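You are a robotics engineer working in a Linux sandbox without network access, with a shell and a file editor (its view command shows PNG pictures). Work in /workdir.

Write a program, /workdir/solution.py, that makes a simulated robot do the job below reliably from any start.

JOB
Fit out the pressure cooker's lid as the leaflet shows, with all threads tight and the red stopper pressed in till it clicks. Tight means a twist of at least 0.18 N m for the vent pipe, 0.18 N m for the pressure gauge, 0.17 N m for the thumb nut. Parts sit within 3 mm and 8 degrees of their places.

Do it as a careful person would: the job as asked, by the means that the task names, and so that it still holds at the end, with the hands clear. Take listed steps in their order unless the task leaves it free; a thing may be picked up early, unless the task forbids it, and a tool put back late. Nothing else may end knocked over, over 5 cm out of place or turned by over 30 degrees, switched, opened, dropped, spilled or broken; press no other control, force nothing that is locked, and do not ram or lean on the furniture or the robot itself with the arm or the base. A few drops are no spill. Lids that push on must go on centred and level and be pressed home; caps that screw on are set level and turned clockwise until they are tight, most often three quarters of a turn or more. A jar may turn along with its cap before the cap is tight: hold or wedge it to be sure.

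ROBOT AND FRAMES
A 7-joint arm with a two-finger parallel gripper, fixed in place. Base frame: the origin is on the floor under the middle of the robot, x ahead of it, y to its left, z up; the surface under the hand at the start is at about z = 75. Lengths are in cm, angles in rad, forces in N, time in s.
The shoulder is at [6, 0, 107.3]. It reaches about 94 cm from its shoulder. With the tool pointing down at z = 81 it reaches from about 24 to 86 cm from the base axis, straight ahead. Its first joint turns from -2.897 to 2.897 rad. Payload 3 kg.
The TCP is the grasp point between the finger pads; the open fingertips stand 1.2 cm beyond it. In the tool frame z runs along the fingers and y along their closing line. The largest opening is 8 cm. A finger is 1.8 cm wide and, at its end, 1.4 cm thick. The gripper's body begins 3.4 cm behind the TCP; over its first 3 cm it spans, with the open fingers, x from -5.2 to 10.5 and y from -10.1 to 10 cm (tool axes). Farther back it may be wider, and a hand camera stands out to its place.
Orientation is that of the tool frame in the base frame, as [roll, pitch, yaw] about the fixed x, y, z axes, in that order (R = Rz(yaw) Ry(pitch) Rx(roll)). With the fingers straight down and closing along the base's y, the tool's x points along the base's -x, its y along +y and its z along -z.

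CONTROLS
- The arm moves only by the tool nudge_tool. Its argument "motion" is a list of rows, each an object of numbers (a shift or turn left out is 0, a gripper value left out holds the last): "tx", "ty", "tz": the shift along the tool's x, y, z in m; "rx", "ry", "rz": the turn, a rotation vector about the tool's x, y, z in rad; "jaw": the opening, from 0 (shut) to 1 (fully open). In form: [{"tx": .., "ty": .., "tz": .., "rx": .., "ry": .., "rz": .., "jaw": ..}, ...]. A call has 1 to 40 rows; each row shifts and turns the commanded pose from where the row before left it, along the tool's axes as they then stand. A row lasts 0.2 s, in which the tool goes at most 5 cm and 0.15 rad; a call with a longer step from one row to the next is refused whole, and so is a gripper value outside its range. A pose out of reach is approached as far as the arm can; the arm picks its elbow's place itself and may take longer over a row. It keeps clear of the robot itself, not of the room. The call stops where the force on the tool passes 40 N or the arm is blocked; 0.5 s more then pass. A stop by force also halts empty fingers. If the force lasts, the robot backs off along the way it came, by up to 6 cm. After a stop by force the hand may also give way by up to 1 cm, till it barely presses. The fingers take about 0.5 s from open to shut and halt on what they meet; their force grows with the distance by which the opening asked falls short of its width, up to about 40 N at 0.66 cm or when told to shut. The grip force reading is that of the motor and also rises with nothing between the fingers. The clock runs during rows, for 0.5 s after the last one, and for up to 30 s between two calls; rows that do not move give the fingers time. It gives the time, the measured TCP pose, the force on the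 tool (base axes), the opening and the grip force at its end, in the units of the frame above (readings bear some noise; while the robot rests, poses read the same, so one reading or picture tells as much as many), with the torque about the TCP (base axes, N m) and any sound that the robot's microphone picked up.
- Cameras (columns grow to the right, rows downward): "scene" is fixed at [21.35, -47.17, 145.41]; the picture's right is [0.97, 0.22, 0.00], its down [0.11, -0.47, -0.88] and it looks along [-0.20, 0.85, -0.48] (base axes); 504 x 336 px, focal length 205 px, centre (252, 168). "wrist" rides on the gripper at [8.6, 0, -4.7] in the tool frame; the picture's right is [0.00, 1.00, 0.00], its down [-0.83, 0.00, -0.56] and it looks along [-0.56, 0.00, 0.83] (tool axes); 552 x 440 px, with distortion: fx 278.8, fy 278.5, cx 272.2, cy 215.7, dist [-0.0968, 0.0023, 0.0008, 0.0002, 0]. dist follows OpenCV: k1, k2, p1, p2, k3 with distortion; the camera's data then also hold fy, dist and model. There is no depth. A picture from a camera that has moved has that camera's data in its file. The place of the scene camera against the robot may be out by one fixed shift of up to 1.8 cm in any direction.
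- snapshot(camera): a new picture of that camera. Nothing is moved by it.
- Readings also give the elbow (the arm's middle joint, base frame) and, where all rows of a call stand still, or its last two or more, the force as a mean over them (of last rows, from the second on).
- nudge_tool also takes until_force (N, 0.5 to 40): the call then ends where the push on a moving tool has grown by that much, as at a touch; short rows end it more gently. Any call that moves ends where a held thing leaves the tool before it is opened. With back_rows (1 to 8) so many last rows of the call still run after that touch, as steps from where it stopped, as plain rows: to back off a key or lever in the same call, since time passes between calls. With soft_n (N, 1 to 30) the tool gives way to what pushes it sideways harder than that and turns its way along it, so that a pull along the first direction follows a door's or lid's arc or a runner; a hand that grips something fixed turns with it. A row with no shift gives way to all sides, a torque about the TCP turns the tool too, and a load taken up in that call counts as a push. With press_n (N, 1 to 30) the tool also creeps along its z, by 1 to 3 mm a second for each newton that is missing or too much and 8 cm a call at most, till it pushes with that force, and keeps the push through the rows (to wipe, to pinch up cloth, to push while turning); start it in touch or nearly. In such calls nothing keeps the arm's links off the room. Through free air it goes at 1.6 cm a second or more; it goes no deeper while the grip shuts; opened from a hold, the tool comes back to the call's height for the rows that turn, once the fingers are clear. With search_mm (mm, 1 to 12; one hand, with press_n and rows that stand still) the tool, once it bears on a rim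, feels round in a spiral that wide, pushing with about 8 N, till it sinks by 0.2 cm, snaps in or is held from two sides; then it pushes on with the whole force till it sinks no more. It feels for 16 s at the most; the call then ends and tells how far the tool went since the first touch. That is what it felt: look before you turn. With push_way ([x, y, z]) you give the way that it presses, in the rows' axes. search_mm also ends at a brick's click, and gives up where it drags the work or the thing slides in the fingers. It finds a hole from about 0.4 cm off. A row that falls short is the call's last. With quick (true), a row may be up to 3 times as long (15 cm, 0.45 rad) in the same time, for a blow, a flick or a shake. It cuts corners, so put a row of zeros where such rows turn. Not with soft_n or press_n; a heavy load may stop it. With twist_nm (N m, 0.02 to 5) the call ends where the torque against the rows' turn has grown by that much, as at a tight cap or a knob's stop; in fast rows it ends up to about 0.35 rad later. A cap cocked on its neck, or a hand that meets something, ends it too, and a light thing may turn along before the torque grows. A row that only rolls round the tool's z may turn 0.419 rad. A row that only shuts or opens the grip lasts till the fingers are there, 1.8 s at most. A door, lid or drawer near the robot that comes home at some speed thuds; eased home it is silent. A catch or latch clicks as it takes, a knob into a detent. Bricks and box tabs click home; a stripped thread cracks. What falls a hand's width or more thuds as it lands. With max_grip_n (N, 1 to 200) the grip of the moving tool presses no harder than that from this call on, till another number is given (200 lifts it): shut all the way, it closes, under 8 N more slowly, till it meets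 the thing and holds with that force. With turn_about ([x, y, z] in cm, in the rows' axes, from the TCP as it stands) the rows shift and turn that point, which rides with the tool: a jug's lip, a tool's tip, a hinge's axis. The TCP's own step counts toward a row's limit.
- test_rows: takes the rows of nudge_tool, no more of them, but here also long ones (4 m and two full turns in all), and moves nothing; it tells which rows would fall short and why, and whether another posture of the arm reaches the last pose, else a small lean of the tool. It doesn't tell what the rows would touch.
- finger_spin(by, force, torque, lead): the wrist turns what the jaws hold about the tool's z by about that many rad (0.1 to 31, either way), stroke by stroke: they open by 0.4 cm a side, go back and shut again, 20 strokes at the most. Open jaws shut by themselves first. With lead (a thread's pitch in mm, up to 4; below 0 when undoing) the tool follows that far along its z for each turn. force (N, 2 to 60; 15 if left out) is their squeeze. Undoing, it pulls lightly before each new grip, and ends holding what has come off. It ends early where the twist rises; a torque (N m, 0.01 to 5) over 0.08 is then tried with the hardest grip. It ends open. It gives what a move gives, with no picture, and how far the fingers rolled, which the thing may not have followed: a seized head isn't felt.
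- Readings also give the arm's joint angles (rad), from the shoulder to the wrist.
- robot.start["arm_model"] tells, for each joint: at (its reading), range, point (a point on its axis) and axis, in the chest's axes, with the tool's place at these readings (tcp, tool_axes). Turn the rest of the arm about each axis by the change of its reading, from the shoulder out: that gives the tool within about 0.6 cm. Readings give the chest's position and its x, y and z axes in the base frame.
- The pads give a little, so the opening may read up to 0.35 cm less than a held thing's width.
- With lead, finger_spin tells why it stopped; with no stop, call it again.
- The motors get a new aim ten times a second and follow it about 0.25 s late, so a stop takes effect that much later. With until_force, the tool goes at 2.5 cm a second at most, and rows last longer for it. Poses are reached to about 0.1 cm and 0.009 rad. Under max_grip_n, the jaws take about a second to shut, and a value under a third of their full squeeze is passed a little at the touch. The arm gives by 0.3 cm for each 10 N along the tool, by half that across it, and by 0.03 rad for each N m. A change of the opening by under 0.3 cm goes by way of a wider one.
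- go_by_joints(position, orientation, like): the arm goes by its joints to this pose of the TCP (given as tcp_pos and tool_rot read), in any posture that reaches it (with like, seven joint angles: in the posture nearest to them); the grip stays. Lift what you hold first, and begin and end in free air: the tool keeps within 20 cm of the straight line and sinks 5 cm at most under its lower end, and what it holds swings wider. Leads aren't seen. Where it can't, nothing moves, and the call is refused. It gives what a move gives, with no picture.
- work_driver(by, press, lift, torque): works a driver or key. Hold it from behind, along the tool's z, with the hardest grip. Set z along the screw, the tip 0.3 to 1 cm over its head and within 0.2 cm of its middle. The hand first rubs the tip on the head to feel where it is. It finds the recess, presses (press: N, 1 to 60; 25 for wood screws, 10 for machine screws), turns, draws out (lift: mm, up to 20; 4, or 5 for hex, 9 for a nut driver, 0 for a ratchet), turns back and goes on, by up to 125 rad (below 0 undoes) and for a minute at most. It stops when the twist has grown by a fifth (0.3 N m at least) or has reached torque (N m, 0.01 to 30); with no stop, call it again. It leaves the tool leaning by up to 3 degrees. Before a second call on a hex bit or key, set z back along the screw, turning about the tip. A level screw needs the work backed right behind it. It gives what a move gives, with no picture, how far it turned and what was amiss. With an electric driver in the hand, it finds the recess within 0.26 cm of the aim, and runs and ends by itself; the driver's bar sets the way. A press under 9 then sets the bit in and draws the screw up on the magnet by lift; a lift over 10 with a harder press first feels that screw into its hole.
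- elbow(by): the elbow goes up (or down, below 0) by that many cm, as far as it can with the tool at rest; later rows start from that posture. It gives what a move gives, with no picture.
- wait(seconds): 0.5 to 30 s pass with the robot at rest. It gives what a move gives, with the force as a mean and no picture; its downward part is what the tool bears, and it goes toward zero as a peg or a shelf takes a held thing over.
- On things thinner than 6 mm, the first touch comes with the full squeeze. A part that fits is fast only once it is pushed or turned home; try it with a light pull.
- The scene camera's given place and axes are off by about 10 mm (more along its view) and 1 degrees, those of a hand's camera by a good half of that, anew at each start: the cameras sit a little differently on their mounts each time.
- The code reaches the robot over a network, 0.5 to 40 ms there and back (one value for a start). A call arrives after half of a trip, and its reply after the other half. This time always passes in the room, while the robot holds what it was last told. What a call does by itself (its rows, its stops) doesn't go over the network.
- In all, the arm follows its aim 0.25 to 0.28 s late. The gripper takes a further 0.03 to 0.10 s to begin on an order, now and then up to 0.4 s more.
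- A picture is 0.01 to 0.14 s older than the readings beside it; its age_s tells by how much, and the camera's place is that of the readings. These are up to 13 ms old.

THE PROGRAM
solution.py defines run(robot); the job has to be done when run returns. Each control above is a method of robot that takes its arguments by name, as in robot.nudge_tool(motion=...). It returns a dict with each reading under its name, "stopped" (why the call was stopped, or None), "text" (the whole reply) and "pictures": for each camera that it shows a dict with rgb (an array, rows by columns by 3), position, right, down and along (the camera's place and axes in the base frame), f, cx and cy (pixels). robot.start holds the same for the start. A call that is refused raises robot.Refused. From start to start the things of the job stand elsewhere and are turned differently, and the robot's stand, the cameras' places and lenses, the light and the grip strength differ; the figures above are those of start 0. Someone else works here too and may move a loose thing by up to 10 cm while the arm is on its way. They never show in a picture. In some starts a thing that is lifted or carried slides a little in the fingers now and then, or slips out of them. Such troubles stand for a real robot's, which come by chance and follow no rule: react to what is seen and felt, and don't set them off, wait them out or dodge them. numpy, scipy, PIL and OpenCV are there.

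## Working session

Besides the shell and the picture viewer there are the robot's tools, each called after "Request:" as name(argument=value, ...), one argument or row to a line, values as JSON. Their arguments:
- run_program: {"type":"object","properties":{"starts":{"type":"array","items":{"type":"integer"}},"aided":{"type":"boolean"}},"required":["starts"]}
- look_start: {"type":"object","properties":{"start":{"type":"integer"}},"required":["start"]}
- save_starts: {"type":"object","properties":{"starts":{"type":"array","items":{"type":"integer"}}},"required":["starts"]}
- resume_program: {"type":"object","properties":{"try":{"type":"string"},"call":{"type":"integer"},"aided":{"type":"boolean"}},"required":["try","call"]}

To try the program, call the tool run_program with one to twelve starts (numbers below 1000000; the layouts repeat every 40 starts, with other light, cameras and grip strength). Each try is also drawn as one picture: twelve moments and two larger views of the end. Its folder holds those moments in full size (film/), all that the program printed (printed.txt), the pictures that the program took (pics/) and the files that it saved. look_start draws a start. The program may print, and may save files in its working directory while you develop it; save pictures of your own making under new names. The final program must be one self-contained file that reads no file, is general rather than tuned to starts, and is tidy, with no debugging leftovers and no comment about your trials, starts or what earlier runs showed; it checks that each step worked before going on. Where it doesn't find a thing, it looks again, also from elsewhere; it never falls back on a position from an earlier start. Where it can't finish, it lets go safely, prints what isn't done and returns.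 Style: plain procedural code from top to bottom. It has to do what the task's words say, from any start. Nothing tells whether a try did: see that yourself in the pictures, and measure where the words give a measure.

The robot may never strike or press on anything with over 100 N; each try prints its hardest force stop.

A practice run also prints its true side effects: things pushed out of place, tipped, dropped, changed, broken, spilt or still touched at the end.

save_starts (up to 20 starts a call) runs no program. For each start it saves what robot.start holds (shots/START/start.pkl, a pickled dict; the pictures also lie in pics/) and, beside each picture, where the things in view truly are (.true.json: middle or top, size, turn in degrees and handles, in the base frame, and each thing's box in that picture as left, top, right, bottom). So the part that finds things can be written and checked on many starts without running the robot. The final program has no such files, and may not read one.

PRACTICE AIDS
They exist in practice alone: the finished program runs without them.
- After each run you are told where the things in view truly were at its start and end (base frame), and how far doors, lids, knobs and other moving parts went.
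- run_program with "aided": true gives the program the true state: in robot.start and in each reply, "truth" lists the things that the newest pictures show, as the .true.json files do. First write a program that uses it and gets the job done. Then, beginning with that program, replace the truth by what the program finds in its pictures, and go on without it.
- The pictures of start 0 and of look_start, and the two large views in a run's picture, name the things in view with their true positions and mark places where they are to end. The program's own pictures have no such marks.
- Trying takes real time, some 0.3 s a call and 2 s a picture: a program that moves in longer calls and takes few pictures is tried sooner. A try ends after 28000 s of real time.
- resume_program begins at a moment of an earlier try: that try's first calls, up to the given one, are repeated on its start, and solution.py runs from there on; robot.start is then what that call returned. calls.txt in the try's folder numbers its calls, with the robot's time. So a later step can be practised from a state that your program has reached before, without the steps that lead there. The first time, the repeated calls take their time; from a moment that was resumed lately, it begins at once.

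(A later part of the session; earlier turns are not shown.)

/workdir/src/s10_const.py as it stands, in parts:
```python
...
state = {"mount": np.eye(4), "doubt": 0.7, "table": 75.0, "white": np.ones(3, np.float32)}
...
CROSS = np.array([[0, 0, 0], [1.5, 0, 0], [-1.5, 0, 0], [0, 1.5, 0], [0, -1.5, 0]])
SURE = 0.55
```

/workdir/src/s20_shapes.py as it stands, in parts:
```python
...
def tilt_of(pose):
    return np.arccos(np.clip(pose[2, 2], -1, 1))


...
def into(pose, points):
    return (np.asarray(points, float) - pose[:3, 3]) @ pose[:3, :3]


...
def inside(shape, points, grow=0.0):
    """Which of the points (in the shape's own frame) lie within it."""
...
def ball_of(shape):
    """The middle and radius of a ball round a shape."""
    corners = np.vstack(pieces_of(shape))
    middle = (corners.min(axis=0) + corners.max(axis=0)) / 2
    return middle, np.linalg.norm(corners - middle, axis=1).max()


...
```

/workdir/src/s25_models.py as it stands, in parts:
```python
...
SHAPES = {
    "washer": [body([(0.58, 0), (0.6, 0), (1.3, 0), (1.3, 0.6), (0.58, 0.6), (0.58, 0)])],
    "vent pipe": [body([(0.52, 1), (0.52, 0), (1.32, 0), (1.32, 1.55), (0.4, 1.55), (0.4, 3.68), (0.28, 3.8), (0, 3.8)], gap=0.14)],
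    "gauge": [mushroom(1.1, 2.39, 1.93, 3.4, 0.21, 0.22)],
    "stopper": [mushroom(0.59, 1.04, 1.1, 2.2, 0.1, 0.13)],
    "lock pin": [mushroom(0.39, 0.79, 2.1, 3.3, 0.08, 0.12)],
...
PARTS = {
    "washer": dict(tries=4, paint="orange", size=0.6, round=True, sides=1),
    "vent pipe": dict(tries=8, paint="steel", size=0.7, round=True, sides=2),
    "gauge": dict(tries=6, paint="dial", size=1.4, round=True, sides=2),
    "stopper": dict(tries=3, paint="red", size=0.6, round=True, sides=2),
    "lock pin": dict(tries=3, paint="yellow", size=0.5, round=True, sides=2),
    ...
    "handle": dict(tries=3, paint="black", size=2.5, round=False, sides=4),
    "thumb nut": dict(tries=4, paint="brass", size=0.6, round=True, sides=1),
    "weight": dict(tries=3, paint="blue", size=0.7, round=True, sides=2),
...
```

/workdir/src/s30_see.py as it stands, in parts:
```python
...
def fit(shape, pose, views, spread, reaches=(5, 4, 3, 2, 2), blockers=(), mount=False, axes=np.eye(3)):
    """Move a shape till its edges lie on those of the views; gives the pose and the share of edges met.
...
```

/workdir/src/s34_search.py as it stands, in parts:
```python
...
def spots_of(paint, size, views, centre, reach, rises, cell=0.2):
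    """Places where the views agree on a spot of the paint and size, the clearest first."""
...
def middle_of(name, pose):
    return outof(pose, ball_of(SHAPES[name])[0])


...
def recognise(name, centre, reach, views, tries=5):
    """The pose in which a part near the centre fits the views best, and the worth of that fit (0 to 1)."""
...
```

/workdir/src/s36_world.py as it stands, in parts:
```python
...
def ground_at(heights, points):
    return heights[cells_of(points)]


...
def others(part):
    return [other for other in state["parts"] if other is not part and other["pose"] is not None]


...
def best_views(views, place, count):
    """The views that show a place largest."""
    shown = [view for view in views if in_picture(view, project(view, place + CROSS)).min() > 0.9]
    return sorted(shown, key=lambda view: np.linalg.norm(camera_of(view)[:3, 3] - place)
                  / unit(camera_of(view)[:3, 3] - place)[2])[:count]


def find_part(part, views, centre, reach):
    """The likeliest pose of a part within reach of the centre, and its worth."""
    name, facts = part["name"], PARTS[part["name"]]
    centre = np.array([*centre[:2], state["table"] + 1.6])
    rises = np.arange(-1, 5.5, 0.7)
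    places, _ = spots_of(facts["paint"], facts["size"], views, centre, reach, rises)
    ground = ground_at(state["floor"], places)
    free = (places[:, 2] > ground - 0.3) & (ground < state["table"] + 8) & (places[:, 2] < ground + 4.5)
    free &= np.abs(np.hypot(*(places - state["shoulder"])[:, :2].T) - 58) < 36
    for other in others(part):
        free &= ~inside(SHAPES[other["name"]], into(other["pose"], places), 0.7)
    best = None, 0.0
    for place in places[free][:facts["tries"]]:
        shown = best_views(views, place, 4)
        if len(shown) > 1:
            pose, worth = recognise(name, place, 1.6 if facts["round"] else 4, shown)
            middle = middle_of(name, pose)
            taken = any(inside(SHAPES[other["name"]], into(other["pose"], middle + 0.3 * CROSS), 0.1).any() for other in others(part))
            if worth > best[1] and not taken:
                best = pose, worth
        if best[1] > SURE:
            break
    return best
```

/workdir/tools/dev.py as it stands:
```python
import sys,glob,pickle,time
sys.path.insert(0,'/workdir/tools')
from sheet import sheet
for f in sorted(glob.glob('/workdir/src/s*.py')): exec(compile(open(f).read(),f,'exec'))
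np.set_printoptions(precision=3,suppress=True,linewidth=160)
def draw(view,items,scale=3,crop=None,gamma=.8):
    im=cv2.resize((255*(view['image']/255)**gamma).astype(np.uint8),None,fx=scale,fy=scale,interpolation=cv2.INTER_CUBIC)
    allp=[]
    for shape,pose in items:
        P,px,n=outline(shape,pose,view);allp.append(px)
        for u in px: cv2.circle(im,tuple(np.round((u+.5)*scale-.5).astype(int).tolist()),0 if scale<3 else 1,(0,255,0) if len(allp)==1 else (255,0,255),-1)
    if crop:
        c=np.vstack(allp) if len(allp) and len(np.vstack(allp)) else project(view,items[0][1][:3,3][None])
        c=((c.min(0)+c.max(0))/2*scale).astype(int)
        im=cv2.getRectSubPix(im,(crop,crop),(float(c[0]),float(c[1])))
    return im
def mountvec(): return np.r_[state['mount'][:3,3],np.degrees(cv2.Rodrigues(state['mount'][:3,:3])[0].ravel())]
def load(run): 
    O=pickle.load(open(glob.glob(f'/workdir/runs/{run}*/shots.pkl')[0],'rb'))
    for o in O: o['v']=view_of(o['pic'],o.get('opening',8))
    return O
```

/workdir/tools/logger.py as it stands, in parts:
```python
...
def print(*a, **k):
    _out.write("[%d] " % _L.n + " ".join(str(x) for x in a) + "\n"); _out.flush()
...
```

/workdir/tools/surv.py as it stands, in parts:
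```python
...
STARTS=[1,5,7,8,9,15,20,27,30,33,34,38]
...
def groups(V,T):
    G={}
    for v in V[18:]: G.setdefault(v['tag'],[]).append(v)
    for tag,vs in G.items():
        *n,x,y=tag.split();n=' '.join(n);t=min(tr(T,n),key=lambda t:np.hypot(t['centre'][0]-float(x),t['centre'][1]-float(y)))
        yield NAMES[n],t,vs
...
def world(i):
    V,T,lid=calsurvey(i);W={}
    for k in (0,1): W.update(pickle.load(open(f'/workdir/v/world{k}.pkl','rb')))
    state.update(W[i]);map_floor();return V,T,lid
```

```bash
cd /workdir; sed -n '/^def run/,$p' runs/009_start10/solution.py; echo ------; sed -n '/^def run/,$p' runs/010_start10/solution.py; echo; cut -c1-260 runs/010_start10/printed.txt | head -70
```

```text
def run(robot):
    note(robot.start)
    goto(robot,[45,22,90],down(0),jaw=0)
    goto(robot,[*L(0,3),82],down(0))
    txt('touch',dz(robot,3,n=20,until_force=3))
    txt('still',note(robot.wait(seconds=.5)))
    txt('zero row',dz(robot,0,n=2))
    txt('up .3',dz(robot,-.3))
    dz(robot,-3)
    for c,b in (((42,39),L(-6.2,5.8)),((42,30),L(6.2,5.8))):
        pick(robot,c,77.7,0,2.6)
        over(robot,b,82.3,0); shot(robot,'held')
        txt('down',dz(robot,2.4,n=16,until_force=4))
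        txt('open',jaw(robot,3.6))
        dz(robot,-4,n=2); tr(robot,'fibre washer')
    for nm,c,z,w,b in (('vent pipe',(55.8,51.53),76.35,2.6,L(-6.2,5.8)),('pressure gauge',(46.22,50.2),77.9,4.8,L(6.2,5.8))):
        pick(robot,c,z,.8,w)
        over(robot,b,81.2+z-75,0); shot(robot,'held')
        txt('down',dz(robot,2,n=16,until_force=4)); tr(robot,nm)
        for k in range(3):
            r=txt('spin',note(robot.finger_spin(by=12,force=15,torque=.22,lead=1.5)));tr(robot,nm)
            if 'twist' in r['text'] or 'tight' in r['text']: break
        jaw(robot,w+1)
        dz(robot,-5,n=2); tr(robot,nm)
    save()
------
def run(robot):
    global LIDP
    note(robot.start); LIDP=LIDP-[.1,.1]
    t=where(robot,'pressure gauge',(53,51))
    pick(robot,t['centre'],77.9,.8,4.8)
    over(robot,L(6.2,5.8),84.1,0); shot(robot,'held')
    txt('down',dz(robot,2,n=16,until_force=4)); tr(robot,'pressure gauge')
    for k in range(3):
        r=txt('spin',note(robot.finger_spin(by=20,force=15,torque=.22,lead=1.5)));tr(robot,'pressure gauge')
        if r['stopped']: break
    txt('grip',jaw(robot,0,max_grip_n=200))
    for k in range(8):
        txt('tw',note(robot.nudge_tool(motion=[dict(rz=.02),dict(),dict()])))
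    tr(robot,'pressure gauge')
    jaw(robot,6);dz(robot,-5,n=2)
    t=where(robot,'safety stopper',(35,24.3))
    pick(robot,t['centre'],t['foot_top_z'][0]+2.35,0,2.1)
    over(robot,L(-5,-7.2),82.7,0); shot(robot,'held')
    txt('down',dz(robot,1.6,n=16,until_force=4)); tr(robot,'safety stopper')
    for f in (5,12,20):
        txt('press',note(robot.nudge_tool(motion=[{}]*8,press_n=f))); tr(robot,'safety stopper')
    jaw(robot,3.5);dz(robot,-3,n=2);jaw(robot,0)
    txt('down',dz(robot,3,n=16,until_force=4))
    for f in (12,20,28):
        txt('press',note(robot.nudge_tool(motion=[{}]*8,press_n=f))); tr(robot,'safety stopper')
    dz(robot,-4,n=2)
    t=where(robot,'lock pin',(71.5,30.8))
    pick(robot,t['centre'],t['foot_top_z'][0]+3.35,0.4,1.6,grip=12)
    over(robot,L(5,-7.2),84.6,0); shot(robot,'held')
    txt('down',dz(robot,2.8,n=20,until_force=4,soft_n=1)); tr(robot,'lock pin')
    jaw(robot,3);dz(robot,-4,n=2);tr(robot,'lock pin')
    for nm,near,z,w in (('heat shield',(50,-27.5),1.25,3.2),('lid handle',(36,-34.4),4.6,2.2)):
        t=where(robot,nm,near)
        pick(robot,t['centre'],t['foot_top_z'][0]+z,np.radians(t['yaw'])+np.pi,w)
        over(robot,L(0,-1),82.3+z,LA+np.pi); shot(robot,'held')
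        txt('down',dz(robot,3.8,n=24,until_force=5)); tr(robot,nm)
        txt('search',note(robot.nudge_tool(motion=[{}]*4,press_n=8,search_mm=3))); tr(robot,nm)
        jaw(robot,w+1);dz(robot,-5,n=2);tr(robot,nm)
    save()

  exact [[-0.08, -0.08, 0.11], [0.0, -0.04, -0.05], [-0.01, 0.0, -0.06], [0.0, 0.0, -0.06]] t=215
grip clock: 195.7|p: [46.1,50.32,77.8]|F: [-0.2,0.4,0.5]|mean force: [0.03,0.16,0.02]|M: [-0.01,0.0,0.03]|o: 0.07|g: 0.0 t=218
lift clock: 197.8|p: [46.25,50.17,92.07]|F: [0.9,-0.1,-0.2]|M: [-0.02,0.0,-0.01]|o: 0.07|g: 0.1 t=220
  exact [[-0.01, -0.03, 0.09], [-0.14, -0.02, 0.08], [-0.04, -0.02, -0.04], [-0.04, -0.02, -0.02]] t=227
over [57.17 -2.78] clock: 205.9|p: [57.23,-2.76,84.1]|F: [-0.1,0.5,-0.1]|M: [-0.01,0.01,-0.01]|o: 0.07|g: 0.0 t=227
down clock: 210.7|p: [57.15,-2.83,82.21]|F: [-0.3,0.4,0.0]|M: [0.02,0.01,-0.02]|o: 0.07|g: 0.0 t=232
   TRUE pressure gauge [([53.3, 51.3, 76.7], 75.0, -24.0, 0)]
spin clock: 212.8|p: [57.14,-2.83,82.21]|F: [0.4,-0.2,-0.1]|mean force: [-0.1,-0.29,0.16]|M: [0.0,0.01,-0.02]|o: 0.07|g: 0.0|fingers rolled: 0.0|strokes: 0|stopped: the jaws are shut,and hold nothing t=235
   TRUE pressure gauge [([53.3, 51.3, 76.7], 75.0, -24.0, 0)]
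grip clock: 213.6|p: [57.14,-2.83,82.21]|F: [0.2,0.7,-0.3]|mean force: [0.05,-0.12,0.29]|M: [0.0,-0.01,0.0]|o: 0.07|g: 0.1 t=237
tw clock: 214.7|p: [57.14,-2.83,82.21]|F: [0.5,0.2,-0.2]|mean force: [-0.22,-0.02,-0.02]|M: [-0.01,0.07,-0.05]|o: 0.07|g: 0.0 t=238
tw clock: 215.9|p: [57.14,-2.83,82.21]|F: [-0.6,-0.3,0.6]|mean force: [0.21,-0.07,-0.08]|M: [0.0,0.01,0.0]|o: 0.07|g: 0.0 t=238
tw clock: 217.0|p: [57.14,-2.84,82.21]|F: [0.1,0.1,0.1]|mean force: [-0.13,-0.15,0.0]|M: [0.01,0.01,-0.02]|o: 0.07|g: 0.2 t=239
tw clock: 218.2|p: [57.19,-2.83,82.19]|F: [0.0,0.9,0.6]|mean force: [0.03,-0.11,0.0]|M: [0.0,-0.01,0.01]|o: 0.07|g: 0.0 t=240
tw clock: 219.3|p: [57.19,-2.83,82.19]|F: [0.8,-0.1,-0.5]|mean force: [0.08,-0.08,-0.38]|M: [-0.02,0.01,0.03]|o: 0.07|g: 0.1 t=241
tw clock: 220.4|p: [57.2,-2.84,82.3]|F: [-0.1,-0.3,0.5]|mean force: [-0.09,0.03,0.02]|M: [0.01,0.04,0.01]|o: 0.07|g: 0.1 t=242
tw clock: 221.6|p: [57.2,-2.83,82.22]|F: [0.0,-0.3,-0.1]|mean force: [-0.09,-0.06,-0.15]|M: [-0.01,0.03,0.0]|o: 0.07|g: 0.1 t=242
tw clock: 222.7|p: [57.2,-2.83,82.22]|F: [0.0,0.0,-0.3]|mean force: [0.09,0.36,0.3]|M: [0.0,-0.01,0.0]|o: 0.07|g: 0.0 t=243
   TRUE pressure gauge [([53.3, 51.3, 76.7], 75.0, -24.0, 0)]
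  exact [[0.03, -0.11, -0.17], [0.03, -0.03, -0.01], [0.03, 0.03, -0.02], [-0.04, 0.1, 0.08]] t=255
grip clock: 238.4|p: [35.04,24.24,77.35]|F: [0.1,0.1,0.4]|mean force: [-0.09,-0.05,0.09]|M: [0.04,0.02,0.0]|o: 1.97|g: 19.1 t=258
lift clock: 240.6|p: [34.96,24.42,92.09]|F: [-0.1,0.4,-1.8]|M: [0.02,-0.01,0.01]|o: 1.97|g: 19.6 t=260
  exact [[-0.17, 0.08, 0.02], [0.08, -0.02, 0.04], [-0.03, -0.02, 0.02], [0.01, 0.1, -0.05]] t=267
over [44.86  9.18] clock: 246.5|p: [44.84,9.17,82.7]|F: [-0.1,-0.2,-0.3]|M: [0.02,-0.02,-0.02]|o: 1.97|g: 18.7 t=267
down clock: 251.7|p: [44.87,9.17,81.16]|F: [0.2,0.0,-0.7]|M: [0.0,-0.03,0.0]|o: 1.97|g: 19.2|heard: snap|stopped in row 16: FORCE t=276
   TRUE safety stopper [([44.8, 9.2, 80.0], 78.9, -125.0, 0)]
press clock: 253.8|p: [44.87,9.17,81.16]|F: [-2.3,-0.9,5.8]|mean force: [-2.03,-0.49,4.86]|M: [-0.02,0.08,0.0]|o: 1.97|g: 19.3 t=280
   TRUE safety stopper [([44.8, 9.2, 80.0], 78.9, -125.0, 0)]
press clock: 256.0|p: [44.87,9.17,81.16]|F: [-3.6,-0.3,10.2]|mean force: [-3.7,-0.78,11.19]|M: [-0.01,0.06,-0.02]|o: 1.97|g: 19.6 t=285
   TRUE safety stopper [([44.8, 9.2, 80.0], 78.9, -125.0, 0)]
press clock: 258.2|p: [44.87,9.17,81.14]|F: [-5.6,-2.3,19.1]|mean force: [-6.07,-1.32,19.32]|M: [-0.08,0.13,-0.04]|o: 1.97|g: 19.3 t=292
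   TRUE safety stopper [([44.8, 9.2, 80.0], 78.9, -125.0, 0)]
down clock: 264.1|p: [44.89,9.23,82.36]|F: [-1.0,-0.3,3.5]|M: [-0.06,0.09,0.04]|o: 0.0|g: 21.6|heard: snap|stopped in row 8: FORCE t=299
press clock: 266.3|p: [44.9,9.23,82.36]|F: [-3.1,-0.5,11.1]|mean force: [-3.29,-0.67,11.52]|M: [-0.04,0.15,0.01]|o: 0.0|g: 20.9 t=302
   TRUE safety stopper [([44.8, 9.2, 80.0], 78.9, -125.0, 0)]
press clock: 268.5|p: [44.91,9.24,82.36]|F: [-3.9,-1.0,21.6]|mean force: [-4.35,-1.27,19.62]|M: [-0.1,0.18,0.0]|o: 0.0|g: 21.6 t=307
   TRUE safety stopper [([44.8, 9.2, 80.0], 78.9, -125.0, 0)]
press clock: 270.7|p: [44.92,9.24,82.35]|F: [-6.0,-1.7,29.1]|mean force: [-5.8,-2.14,27.55]|M: [-0.1,0.22,-0.04]|o: 0.0|g: 21.5 t=312
   TRUE safety stopper [([44.8, 9.2, 80.0], 78.9, -124.0, 0)]
SHORT [71.5 30.8 92. ] 0.51 0.004 clock: 275.1 | tcp_pos: [71.33, 31.23, 92.21] | tool_rot: [3.141, -0.002, -2.731] | contact_force: [0.1, 0.8, 0.3] | moment: [-0.01, 0.05, 0.01] | opening: 7.96 | grasp_force: 0.0 | joint angles: [0.391, 0.702, 0.073, 1.424, -
  exact [[0.1, 0.12, 0.04], [-0.03, -0.06, 0.03], [-0.04, -0.06, 0.02], [-0.06, -0.06, -0.12]] t=324
grip clock: 285.4|p: [71.52,30.87,78.38]|F: [0.4,0.2,-0.3]|mean force: [0.1,-0.11,0.01]|M: [0.01,-0.02,0.01]|o: 1.55|g: 10.0 t=326
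lift clock: 287.3|p: [71.61,30.66,91.93]|F: [-1.0,-0.3,-1.1]|M: [-0.02,-0.03,-0.03]|o: 1.55|g: 9.6 t=328
  exact [[-0.03, -0.05, 0.26], [-0.05, 0.04, -0.07], [-0.04, -0.04, 0.03], [-0.07, 0.06, -0.08]] t=337
over [44.26 -0.8 ] clock: 294.4|p: [44.32,-0.74,84.64]|F: [0.7,-0.4,0.2]|M: [0.02,-0.02,-0.01]|o: 1.55|g: 9.8 t=337
down clock: 299.7|p: [44.28,-0.77,82.26]|F: [-0.5,-0.5,-0.6]|M: [0.0,-0.01,0.02]|o: 1.54|g: 10.2|stopped in row 19: FORCE t=345
   TRUE lock pin [([44.2, -0.8, 80.5], 78.9, 160.0, 0)]
   TRUE lock pin [([44.2, -0.8, 80.5], 78.8, 160.0, 0)]
  exact [[-0.11, -0.13, -0.2], [-0.02, 0.07, 0.08], [-0.05, -0.04, 0.07], [0.06, 0.09, -0.07]] t=360
grip clock: 317.9|p: [50.02,-27.48,77.97]|F: [0.4,0.0,-0.1]|mean force: [0.06,0.04,-0.03]|M: [-0.01,-0.03,-0.01]|o: 3.15|g: 17.4 t=363
lift clock: 320.1|p: [50.0,-27.57,91.9]|F: [0.2,0.4,-2.0]|M: [-0.01,0.03,0.01]|o: 3.15|g: 17.7 t=365
  exact [[0.2, -0.05, 0.05], [-0.08, -0.03, 0.03], [-0.02, 0.06, 0.0], [-0.03, 0.06, 0.0]] t=373
over [50.75  3.82] clock: 326.5|p: [50.7,3.76,83.51]|F: [-0.9,-0.3,-0.5]|M: [0.04,0.04,0.01]|o: 3.15|g: 16.9 t=373
down clock: 333.0|p: [50.66,3.77,80.06]|F: [0.3,-0.2,0.1]|M: [-0.04,0.01,0.03]|o: 3.15|g: 17.4|stopped in row 24: FORCE t=386
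   TRUE heat shield [([50.7, 3.7, 79.3], 78.8, -94.0, 0)]
search clock: 343.2|p: [50.48,3.93,80.02]|F: [-0.6,-0.4,-0.5]|mean force: [-0.24,-0.59,6.55]|M: [0.03,-0.01,0.0]|o: 3.15|g: 17.9|the tool went since the first touch: [-0.19,0.16,0.0]|stopped in row 4: it sank and bears again,or is held from two sides; the comm
   TRUE heat shield [([50.5, 3.9, 79.3], 78.8, -93.0, 0)]
   TRUE heat shield [([50.5, 3.9, 79.2], 78.8, -93.0, 0)]
  exact [[-0.13, -0.04, 0.29], [0.0, -0.02, -0.09], [0.09, 0.09, 0.05], [-0.03, -0.05, -0.12]] t=436
grip clock: 364.5|p: [36.09,-34.51,79.51]|F: [-0.3,0.3,-0.5]|mean force: [-0.07,0.08,0.26]|M: [-0.01,0.01,0.01]|o: 2.18|g: 17.6 t=439
lift clock: 366.5|p: [36.14,-34.37,91.91]|F: [0.1,0.2,-1.4]|M: [0.02,0.0,-0.01]|o: 2.18|g: 17.5 t=442
  exact [[0.05, -0.03, 0.01], [0.05, -0.04, -0.01], [0.06, 0.03, -0.03], [0.05, 0.06, 0.04]] t=451
over [50.75  3.82] clock: 373.3|p: [50.82,3.77,86.91]|F: [-0.2,0.1,-0.8]|M: [0.01,0.0,0.02]|o: 2.18|g: 17.7 t=451
down clock: 376.0|p: [50.74,3.8,86.36]|F: [-1.4,0.2,0.0]|M: [0.03,0.01,0.05]|o: 2.18|g: 18.1|stopped in row 5: FORCE t=456
   TRUE lid handle [([50.8, 3.9, 84.4], 81.8, -93.0, 0)]
search clock: 379.8|p: [50.61,3.75,84.09]|F: [-1.2,0.0,1.3]|mean force: [-1.59,-0.17,2.96]|M: [0.06,-0.02,0.06]|o: 2.18|g: 17.8|the tool went since the first touch: [-0.11,-0.02,-2.2]|stopped in row 4: it sank and bears again,or is held from two sides; the com
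   TRUE lid handle [([50.6, 3.8, 82.1], 79.6, -93.0, 0)]
   TRUE lid handle [([50.6, 3.8, 82.1], 79.6, -93.0, 0)]
```

```bash
cd /workdir; cut -c1-230 runs/009_start10/printed.txt | head -60; cat tools/truth.py; python -c "
import json
L=json.loads(open('data/012_start5/log.jsonl').readline());print(L['arm'])"
```

```text
touch clock: 7.5|p: [54.75,3.78,80.03]|F: [0.2,0.6,0.5]|M: [-0.03,-0.02,0.0]|o: 0.02|g: 28.2|stopped in row 15: the force on the tool changed by as much as was asked; the commanded pose now lies on the row's line,as far along as t
still clock: 8.5|p: [54.75,3.78,80.03]|F: [0.4,0.3,-0.6]|mean force: [-0.05,0.19,0.14]|M: [0.0,-0.03,0.03]|o: 0.02|g: 28.2 
zero row clock: 9.5|p: [54.75,3.78,80.03]|F: [0.0,-1.0,1.7]|mean force: [0.06,-0.04,-0.22]|M: [-0.02,0.0,0.02]|o: 0.02|g: 27.7 
up .3 clock: 10.2|p: [54.79,3.77,80.4]|F: [-0.3,0.3,0.7]|M: [0.01,-0.03,-0.04]|o: 0.02|g: 27.6 
grip clock: 23.6|p: [42.13,39.07,77.8]|F: [0.2,0.5,1.4]|mean force: [0.2,0.11,0.12]|M: [0.03,0.0,-0.03]|o: 2.53|g: 17.5 
lift clock: 25.7|p: [41.97,38.93,92.01]|F: [0.3,0.7,-0.3]|M: [-0.01,0.0,0.0]|o: 2.53|g: 17.2 
over [58.01  9.7 ] clock: 30.1|p: [58.01,9.67,82.34]|F: [0.1,-0.3,-0.5]|M: [0.01,0.03,-0.01]|o: 2.53|g: 17.8 
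down clock: 34.0|p: [58.1,9.74,80.84]|F: [0.2,-3.1,0.3]|M: [-0.03,0.01,0.01]|o: 2.53|g: 17.3|stopped in row 11: the force on the tool changed by as much as was asked; the commanded pose now lies on the row's line,as far along as t
open clock: 35.0|p: [58.01,9.86,80.83]|F: [0.5,-0.9,-0.6]|mean force: [0.11,-0.81,-0.26]|M: [0.0,0.02,0.02]|o: 3.64|g: 0.1 
   TRUE fibre washer [([58.0, 9.7, 79.5], 79.2, -90.0, 0), ([42.0, 30.0, 77.0], 76.7, -90.0, 0)]
grip clock: 44.6|p: [41.96,30.0,77.63]|F: [-0.3,0.2,0.0]|mean force: [0.13,-0.1,-0.16]|M: [-0.01,0.02,0.02]|o: 2.52|g: 17.4 
lift clock: 46.7|p: [42.03,29.87,91.97]|F: [0.2,0.5,0.4]|M: [-0.01,0.01,0.0]|o: 2.52|g: 17.6 
over [57.27 -2.68] clock: 51.3|p: [57.32,-2.68,82.19]|F: [0.4,-1.1,0.0]|M: [0.02,0.02,-0.01]|o: 2.52|g: 16.8 
down clock: 54.1|p: [57.38,-2.79,81.66]|F: [-0.4,-0.2,-0.3]|M: [-0.01,0.02,0.0]|o: 2.52|g: 17.9|stopped in row 6: the force on the tool changed by as much as was asked; the commanded pose now lies on the row's line,as far along as
open clock: 55.0|p: [57.39,-2.78,81.66]|F: [-0.2,0.4,0.1]|mean force: [0.01,0.01,-0.11]|M: [0.01,0.04,0.03]|o: 3.63|g: 0.0 
   TRUE fibre washer [([58.0, 9.7, 79.5], 79.2, -90.0, 0), ([57.2, -2.7, 79.5], 79.2, -61.0, 0)]
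grip clock: 66.3|p: [55.7,51.49,76.35]|F: [0.3,-0.7,-0.6]|mean force: [0.29,0.16,-0.06]|M: [0.0,-0.01,0.0]|o: 2.52|g: 18.0 
lift clock: 68.5|p: [55.74,51.57,92.06]|F: [0.0,0.0,-1.1]|M: [-0.01,0.0,0.03]|o: 2.52|g: 17.2 
over [58.01  9.7 ] clock: 73.3|p: [57.93,9.62,82.58]|F: [-0.2,0.0,-0.9]|M: [0.0,-0.01,0.02]|o: 2.52|g: 16.8 
down clock: 76.3|p: [58.04,9.54,82.06]|F: [-0.6,0.1,0.0]|M: [0.05,0.02,0.0]|o: 2.47|g: 18.0|stopped in row 7: the force on the tool changed by as much as was asked; the commanded pose now lies on the row's line,as far along as the
   TRUE vent pipe [([58.1, 9.5, 82.6], 80.6, 29.0, 3)]
spin clock: 126.2|p: [57.92,9.67,81.84]|F: [0.7,0.7,-0.1]|mean force: [-0.15,0.18,0.15]|M: [0.0,0.02,-0.02]|o: 3.89|g: 0.1|fingers rolled: 12.008|strokes: 6 
   TRUE vent pipe [([58.0, 9.7, 81.9], 80.0, 60.0, 0)]
spin clock: 176.8|p: [57.99,9.52,81.63]|F: [0.5,0.6,1.3]|mean force: [-0.01,-0.08,0.14]|M: [-0.01,-0.04,-0.01]|o: 3.92|g: 0.0|fingers rolled: 10.542|strokes: 6|stopped: the twist at the wrist rose to the torque asked for STOP:the 
   TRUE vent pipe [([57.9, 9.6, 81.7], 79.8, -108.0, 0)]
   TRUE vent pipe [([57.9, 9.6, 81.7], 79.8, -108.0, 0)]
grip clock: 190.2|p: [46.28,50.14,77.9]|F: [0.5,-0.7,-0.2]|mean force: [0.04,0.11,-0.11]|M: [0.01,0.02,-0.02]|o: 0.0|g: 28.3 
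lift clock: 192.3|p: [46.33,50.13,91.85]|F: [0.6,0.5,-0.3]|M: [0.02,-0.03,0.01]|o: 0.0|g: 27.7 
over [57.27 -2.68] clock: 198.0|p: [57.31,-2.69,84.1]|F: [0.2,0.7,-0.3]|M: [0.01,-0.02,-0.02]|o: 0.0|g: 27.7 
down clock: 202.8|p: [57.31,-2.73,82.18]|F: [0.9,0.2,0.5]|M: [0.01,-0.01,-0.02]|o: 0.0|g: 27.6 
   TRUE pressure gauge [([53.3, 51.3, 76.7], 75.0, -24.0, 0)]
spin clock: 204.9|p: [57.31,-2.73,82.19]|F: [0.1,0.1,0.4]|mean force: [-0.08,-0.05,0.24]|M: [-0.03,0.04,0.04]|o: 0.0|g: 27.6|fingers rolled: 0.0|strokes: 0|stopped: the jaws are shut,and hold nothing STOP:the jaws are shut, and ho
   TRUE pressure gauge [([53.3, 51.3, 76.7], 75.0, -24.0, 0)]
spin clock: 207.0|p: [57.31,-2.73,82.19]|F: [-0.8,0.3,0.4]|mean force: [0.13,-0.05,-0.07]|M: [0.01,-0.01,-0.03]|o: 0.0|g: 27.6|fingers rolled: 0.0|strokes: 0|stopped: the jaws are shut,and hold nothing STOP:the jaws are shut, and 
   TRUE pressure gauge [([53.3, 51.3, 76.7], 75.0, -24.0, 0)]
spin clock: 209.1|p: [57.31,-2.73,82.19]|F: [0.0,-0.7,-0.4]|mean force: [0.12,0.0,0.03]|M: [-0.01,-0.02,0.0]|o: 0.0|g: 28.1|fingers rolled: 0.0|strokes: 0|stopped: the jaws are shut,and hold nothing STOP:the jaws are shut, and hol
   TRUE pressure gauge [([53.3, 51.3, 76.7], 75.0, -24.0, 0)]
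   TRUE pressure gauge [([53.3, 51.3, 76.7], 75.0, -24.0, 0)]
import json,pickle,numpy as np
def things(i):
    T={}
    for c in('scene','wrist'):
        for t in json.load(open(f'/workdir/shots/{i}/pics/000_{c}.true.json'))['things']: T[(t['name'],tuple(t['centre']))]=t
    return list(T.values())
{'at': [1.06186, -0.35709, 0.01361, 2.52654, 0.00576, 0.97215, 1.07128], 'range': [[-2.86234, 2.86234], [-1.72788, 1.72788], [-2.86234, 2.86234], [0.10472, 3.03687], [-2.86234, 2.86234], [-0.57596, 3.12414], [-3.64774, 2.07694]], 'point': [[6.0, 0.0, 0.0], [6.0, 0.0, 0.0], [0.62, -9.65, 29.61], [4.28, -2.84, 32.49], [21.67, 29.11, 17.67], [21.67, 29.11, 17.67], [25.88, 36.83, 6.97]], 'axis': [[0.0, 0.0, 1.0], [-0.8732, 0.4873, 0.0], [-0.1704, -0.3053, 0.9369], [-0.8793, 0.4762, -0.0047], [0.3957, 0.7252, -0.5634], [-0.8778, 0.479, 0.0], [0.0, 0.0001, -1.0]], 'slides': [False, False, False, False, False, False, False], 'tcp': [25.88, 36.83, -3.03], 'tool_axes': [[-1.0, 0.0001, 0.0], [0.0001, 1.0, 0.0001], [0.0, 0.0001, -1.0]]}
```

```bash
cd /workdir; export OMP_NUM_THREADS=1 OPENBLAS_NUM_THREADS=1
python - <<'E'
import re
s=open('src/s36_world.py').read()
a=s.index('def find_part')
s=s[:a]+'''def find_part(part, views, centre, reach):
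    """The likeliest pose of a part within reach of the centre, and its worth."""
    name, facts = part["name"], PARTS[part["name"]]
    centre = np.array([*centre[:2], state["table"] + 1.6])
    places, _ = spots_of(facts["paint"], facts["size"], views, centre, reach, np.arange(-1, 5.5, 0.7))
    ground = ground_at(state["floor"], places)
    free = (np.abs(places[:, 2] - ground - 1.5) < 3.5) & (ground < state["table"] + 8)
    free &= np.abs(np.hypot(*(places - state["shoulder"])[:, :2].T) - 58) < 36
    for other in others(part):
        free &= ~inside(SHAPES[other["name"]], into(other["pose"], places), 0.7)
    places[:, 2] = ground + min(0.6 * ball_of(SHAPES[name])[1], 1.6)
    best = None, 0.0
    for place in places[free][:facts["tries"]]:
        shown = best_views(views, place, 4)
        if len(shown) > 1:
            pose, worth = recognise(name, place, 2.2 if facts["round"] else 4, shown)
            middle = middle_of(name, pose)
            taken = any(inside(SHAPES[other["name"]], into(other["pose"], middle + 0.3 * CROSS), 0.1).any() for other in others(part))
            if worth > best[1] and not taken:
                best = pose, worth
        if best[1] > SURE:
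            break
    return best
'''
open('src/s36_world.py','w').write(s)
s=open('src/s25_models.py').read()
s=s.replace('"thumb nut": dict(tries=4','"thumb nut": dict(tries=10').replace('"vent pipe": dict(tries=8','"vent pipe": dict(tries=10')
open('src/s25_models.py','w').write(s)
E
cp /tmp/b.py tools/t_survey.py
(python tools/t_survey.py 0 > /tmp/o0 2>&1 & python tools/t_survey.py 1 > /tmp/o1 2>&1; wait); cat /tmp/o0 /tmp/o1
```

```text
1  val 0.0/-0 han 0.0/0 lea 0.2/0 |heat  0.71 |handl 0.70 |weigh 0.61 |stopp 0.60 |washe 0.77 |washe 0.75 |gauge 0.77 |lock  0.61 |thumb 0.73 |thumb 0.74 |vent  0.50 1 62
7  val 0.1/0 han 0.1/-0 lea 0.2/1 |heat  0.69 |handl 0.67 |weigh 0.65 |stopp 0.74 |washe 0.77 |washe 0.76 |gauge 0.63 |lock  0.65 |thumb 0.71 |thumb 0.62 |vent  0.59 1 58
9  val 0.0/-0 han 0.0/-0 lea 0.4/-0 |heat  0.69 |handl 0.69 |weigh 0.60 |stopp 0.70 |washe 0.78 |washe 0.75 |gauge 0.74 |lock  0.60 |thumb 0.62 |thumb 0.66 |vent  0.43 1 59
20  val 0.0/0 han 0.1/0 lea 0.4/-0 |heat  0.66 |handl 0.70 |weigh 0.64 |stopp 0.69 |washe 0.71 |washe 0.71 |gauge 0.71 |lock  0.58 |thumb 0.61 |thumb 0.61 |vent  0.51 1 61
30  val 0.0/0 han 0.1/-0 lea 0.2/-0 |heat  0.72 |handl 0.67 |weigh 0.58 |stopp 0.68 |washe 0.78 |washe 0.78 |gauge 0.74 |lock  0.67 |thumb 0.73 |thumb 0.69 |vent  0.70 1 65
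34  val 0.0/-0 han 0.1/-0 lea 0.1/0 |heat  0.69 |handl 0.66 |weigh 0.71 |stopp 0.75 |washe 0.77 |washe 0.77 |gauge 0.77 |lock  0.52 |thumb 0.60 |thumb 0.72 |vent  0.66 1 52
5  val 0.0/0 han 0.1/-0 lea 0.3/1 |heat  0.65 |handl 0.66 |weigh 0.55 |stopp 0.79 |washe 0.73 |washe 0.74 |gauge 0.73 |lock  0.55 |thumb 0.62 |thumb 0.61 |vent  0.49 1 67
8  val 0.1/0 han 0.1/-0 lea 0.2/1 |heat  0.69 |handl 0.70 |weigh 0.69 |stopp 0.75 |washe 0.78 |washe 0.78 |gauge 0.71 |lock  0.68 |thumb 0.69 |thumb 0.50 |vent  0.59 1 51
15  val 0.1/0 han 0.0/-0 lea 0.2/1 |heat  0.66 |handl 0.68 |weigh 0.54 |stopp 0.78 |washe 0.76 |washe 0.76 |gauge 0.53 |lock  0.55 |thumb 0.68 |thumb 0.68 |vent  0.56 1 67
27  val 0.0/-0 han 0.0/0 lea 0.1/1 |heat  0.64 |handl 0.62 |weigh 0.65 |stopp 0.67 |washe 0.76 |washe 0.68 |gauge 0.67 |lock  0.56 |thumb 0.70 |thumb 0.64 |vent  0.53 1 64
33  val 0.1/-0 han 0.1/0 lea 0.3/1 |heat  0.70 |handl 0.67 |weigh 0.72 |stopp 0.71 |washe 0.79 |washe 0.76 |gauge 0.71 |lock  0.59 |thumb 0.68 |thumb 0.59 |vent  0.65 1 52
38  val 0.1/0 han 0.1/-0 lea 0.3/0 |heat  0.70 |handl 0.71 |weigh 0.68 |stopp 0.84 |washe 0.79 |washe 0.78 |gauge 0.75 |lock  0.71 |thumb 0.71 |thumb 0.72 |vent  0.51 1 62
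```

```bash
cd /workdir; export OMP_NUM_THREADS=1 OPENBLAS_NUM_THREADS=1
cat > tools/t_close.py <<'E'
exec(open('/workdir/tools/surv.py').read())
for i in STARTS[int(sys.argv[1])::2]:
    V,T,lid=world(i);s='';t0=time.time()
    for n,t,vs in groups(V,T):
        p=min([p for p in state['parts'] if p['name']==n],key=lambda p:np.linalg.norm(middle_of(n,p['pose'])-t['centre']))
        a,sa=fit(SHAPES[n],p['pose'],vs,[1,1,1,.3,.3,.3],(6,4,3,2,2))
        b,w=recognise(n,middle_of(n,p['pose']),1.0,vs)
        ea=middle_of(n,a)-t['centre'];eb=middle_of(n,b)-t['centre']
        da=np.degrees(tilt_of(a))-t['tilt'];db=np.degrees(tilt_of(b))-t['tilt']
        s+=f" |{n[:5]} {sa:.2f} {np.linalg.norm(ea):.2f}/{da:.0f}; {w:.2f} {np.linalg.norm(eb):.2f}/{db:.0f}"+('!!' if max(np.linalg.norm(ea),np.linalg.norm(eb))>.17 or max(abs(da),abs(db))>4 else '')
    print(i,s,round(time.time()-t0),flush=True)
E
(python tools/t_close.py 0 > /tmp/o0 2>&1 & python tools/t_close.py 1 > /tmp/o1 2>&1; wait); cat /tmp/o0 /tmp/o1
```

```text
1  |vent  0.59 0.11/0; 0.52 0.11/0 |weigh 0.71 0.05/0; 0.67 0.05/0 |washe 0.79 0.06/0; 0.81 0.06/0 |stopp 0.74 0.09/1; 0.73 0.09/1 |gauge 0.79 0.07/1; 0.81 0.07/1 |lock  0.68 0.12/1; 0.66 0.12/1 |thumb 0.84 0.05/0; 0.78 0.05/0 |handl 0.75 0.06/0; 0.70 0.06/0 |heat  0.87 0.05/0; 0.74 0.05/0 |thumb 0.84 0.11/0; 0.78 0.12/0 18
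7  |stopp 0.80 0.09/1; 0.81 0.09/1 |washe 0.79 0.06/0; 0.81 0.06/0 |gauge 0.58 0.05/-0; 0.58 0.05/-0 |vent  0.65 0.04/0; 0.63 0.04/0 |weigh 0.67 0.05/0; 0.65 0.05/0 |lock  0.73 0.07/0; 0.73 0.07/0 |thumb 0.81 0.05/0; 0.74 0.05/0 |heat  0.89 0.06/0; 0.74 0.06/0 |handl 0.72 0.07/0; 0.68 0.07/0 |thumb 0.76 0.09/0; 0.71 0.08/-0 17
9  |washe 0.80 0.08/1; 0.82 0.08/1 |weigh 0.68 0.05/0; 0.66 0.05/0 |vent  0.60 0.08/0; 0.53 0.08/0 |gauge 0.78 0.06/1; 0.82 0.06/1 |stopp 0.80 0.08/1; 0.79 0.08/1 |lock  0.68 0.04/1; 0.67 0.04/1 |thumb 0.82 0.08/1; 0.73 0.08/1 |heat  0.87 0.01/0; 0.73 0.01/0 |handl 0.74 0.15/0; 0.68 0.15/0 |thumb 0.84 0.10/1; 0.75 0.10/1 17
20  |vent  0.67 0.03/0; 0.61 0.03/0 |weigh 0.76 0.08/0; 0.73 0.08/0 |stopp 0.81 0.06/-1; 0.78 0.06/-1 |washe 0.81 0.05/1; 0.82 0.05/1 |gauge 0.77 0.10/2; 0.79 0.10/2 |lock  0.69 0.05/1; 0.68 0.05/1 |thumb 0.82 0.03/0; 0.78 0.03/0 |thumb 0.83 0.07/1; 0.77 0.07/1 |handl 0.76 0.16/0; 0.71 0.16/0 |heat  0.89 0.04/0; 0.75 0.04/0 17
30  |washe 0.82 0.10/0; 0.82 0.10/0 |lock  0.71 0.09/1; 0.70 0.09/1 |gauge 0.79 0.11/1; 0.81 0.11/1 |stopp 0.77 0.10/1; 0.78 0.10/1 |weigh 0.69 0.06/0; 0.69 0.06/0 |vent  0.69 0.11/0; 0.63 0.11/0 |thumb 0.81 0.09/0; 0.70 0.09/0 |heat  0.89 0.10/0; 0.75 0.10/0 |thumb 0.81 0.05/0; 0.74 0.05/0 |handl 0.72 0.09/-0; 0.69 0.09/-0 17
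34  |weigh 0.74 0.09/0; 0.71 0.09/0 |stopp 0.83 0.05/1; 0.80 0.05/1 |washe 0.80 0.07/0; 0.81 0.07/0 |gauge 0.81 0.06/1; 0.83 0.06/1 |lock  0.64 0.08/0; 0.57 0.08/0 |vent  0.62 0.07/0; 0.59 0.07/0 |thumb 0.75 0.08/0; 0.68 0.08/0 |handl 0.77 0.12/0; 0.71 0.12/0 |heat  0.88 0.10/0; 0.74 0.10/0 |thumb 0.83 0.09/0; 0.78 0.09/0 15
5  |vent  0.52 0.08/-1; 0.49 0.08/-1 |weigh 0.65 0.10/-1; 0.58 0.10/-1 |washe 0.77 0.09/0; 0.80 0.09/0 |stopp 0.85 0.09/3; 0.84 0.09/3 |lock  0.44 0.11/-6; 0.54 0.22/-8!! |gauge 0.79 0.06/0; 0.83 0.06/0 |thumb 0.72 0.08/2; 0.65 0.08/2 |heat  0.79 0.04/1; 0.70 0.04/0 |handl 0.65 0.14/0; 0.64 0.14/0 |thumb 0.80 0.08/2; 0.76 0.08/2 17
8  |lock  0.77 0.07/1; 0.75 0.07/1 |gauge 0.81 0.12/1; 0.82 0.12/1 |weigh 0.77 0.09/0; 0.75 0.09/0 |washe 0.83 0.07/1; 0.83 0.07/1 |stopp 0.88 0.07/1; 0.83 0.07/1 |vent  0.63 0.05/-0; 0.58 0.05/0 |handl 0.78 0.10/0; 0.73 0.10/0 |thumb 0.83 0.06/1; 0.77 0.06/1 |heat  0.86 0.12/1; 0.74 0.12/1 |thumb 0.64 0.08/1; 0.59 0.08/1 17
15  |stopp 0.85 0.03/2; 0.83 0.03/2 |washe 0.74 0.08/0; 0.78 0.08/0 |gauge 0.61 0.07/1; 0.61 0.07/1 |lock  0.66 0.03/2; 0.63 0.03/2 |vent  0.63 0.07/1; 0.61 0.07/1 |weigh 0.62 0.12/0; 0.60 0.12/0 |heat  0.82 0.09/1; 0.73 0.09/1 |handl 0.70 0.12/0; 0.67 0.12/0 |thumb 0.78 0.05/1; 0.75 0.05/1 |thumb 0.82 0.09/1; 0.77 0.09/2 17
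27  |stopp 0.81 0.05/3; 0.81 0.05/3 |washe 0.79 0.05/0; 0.81 0.05/0 |vent  0.58 0.06/1; 0.56 0.06/1 |gauge 0.78 0.04/1; 0.81 0.04/1 |lock  0.67 0.06/1; 0.68 0.06/1 |weigh 0.68 0.05/0; 0.68 0.05/0 |thumb 0.78 0.06/1; 0.75 0.06/1 |thumb 0.80 0.04/2; 0.74 0.04/2 |handl 0.70 0.06/0; 0.66 0.06/0 |heat  0.80 0.08/1; 0.71 0.08/1 17
33  |stopp 0.83 0.08/1; 0.81 0.08/1 |vent  0.68 0.09/1; 0.63 0.09/1 |washe 0.81 0.06/0; 0.82 0.06/0 |weigh 0.72 0.07/0; 0.72 0.07/0 |lock  0.66 0.09/0; 0.64 0.09/0 |gauge 0.83 0.08/1; 0.83 0.08/1 |handl 0.78 0.05/0; 0.72 0.05/0 |thumb 0.77 0.06/1; 0.69 0.06/1 |heat  0.85 0.06/1; 0.75 0.06/1 |thumb 0.80 0.07/0; 0.74 0.07/0 18
38  |weigh 0.77 0.04/0; 0.73 0.04/0 |lock  0.78 0.06/1; 0.76 0.06/1 |washe 0.81 0.06/0; 0.81 0.06/0 |gauge 0.80 0.05/1; 0.82 0.05/1 |vent  0.65 0.06/-0; 0.56 0.06/-0 |stopp 0.92 0.06/1; 0.88 0.06/1 |thumb 0.78 0.08/1; 0.71 0.08/1 |handl 0.76 0.07/0; 0.70 0.07/0 |heat  0.87 0.08/1; 0.73 0.08/1 |thumb 0.85 0.09/1; 0.78 0.09/1 15
```

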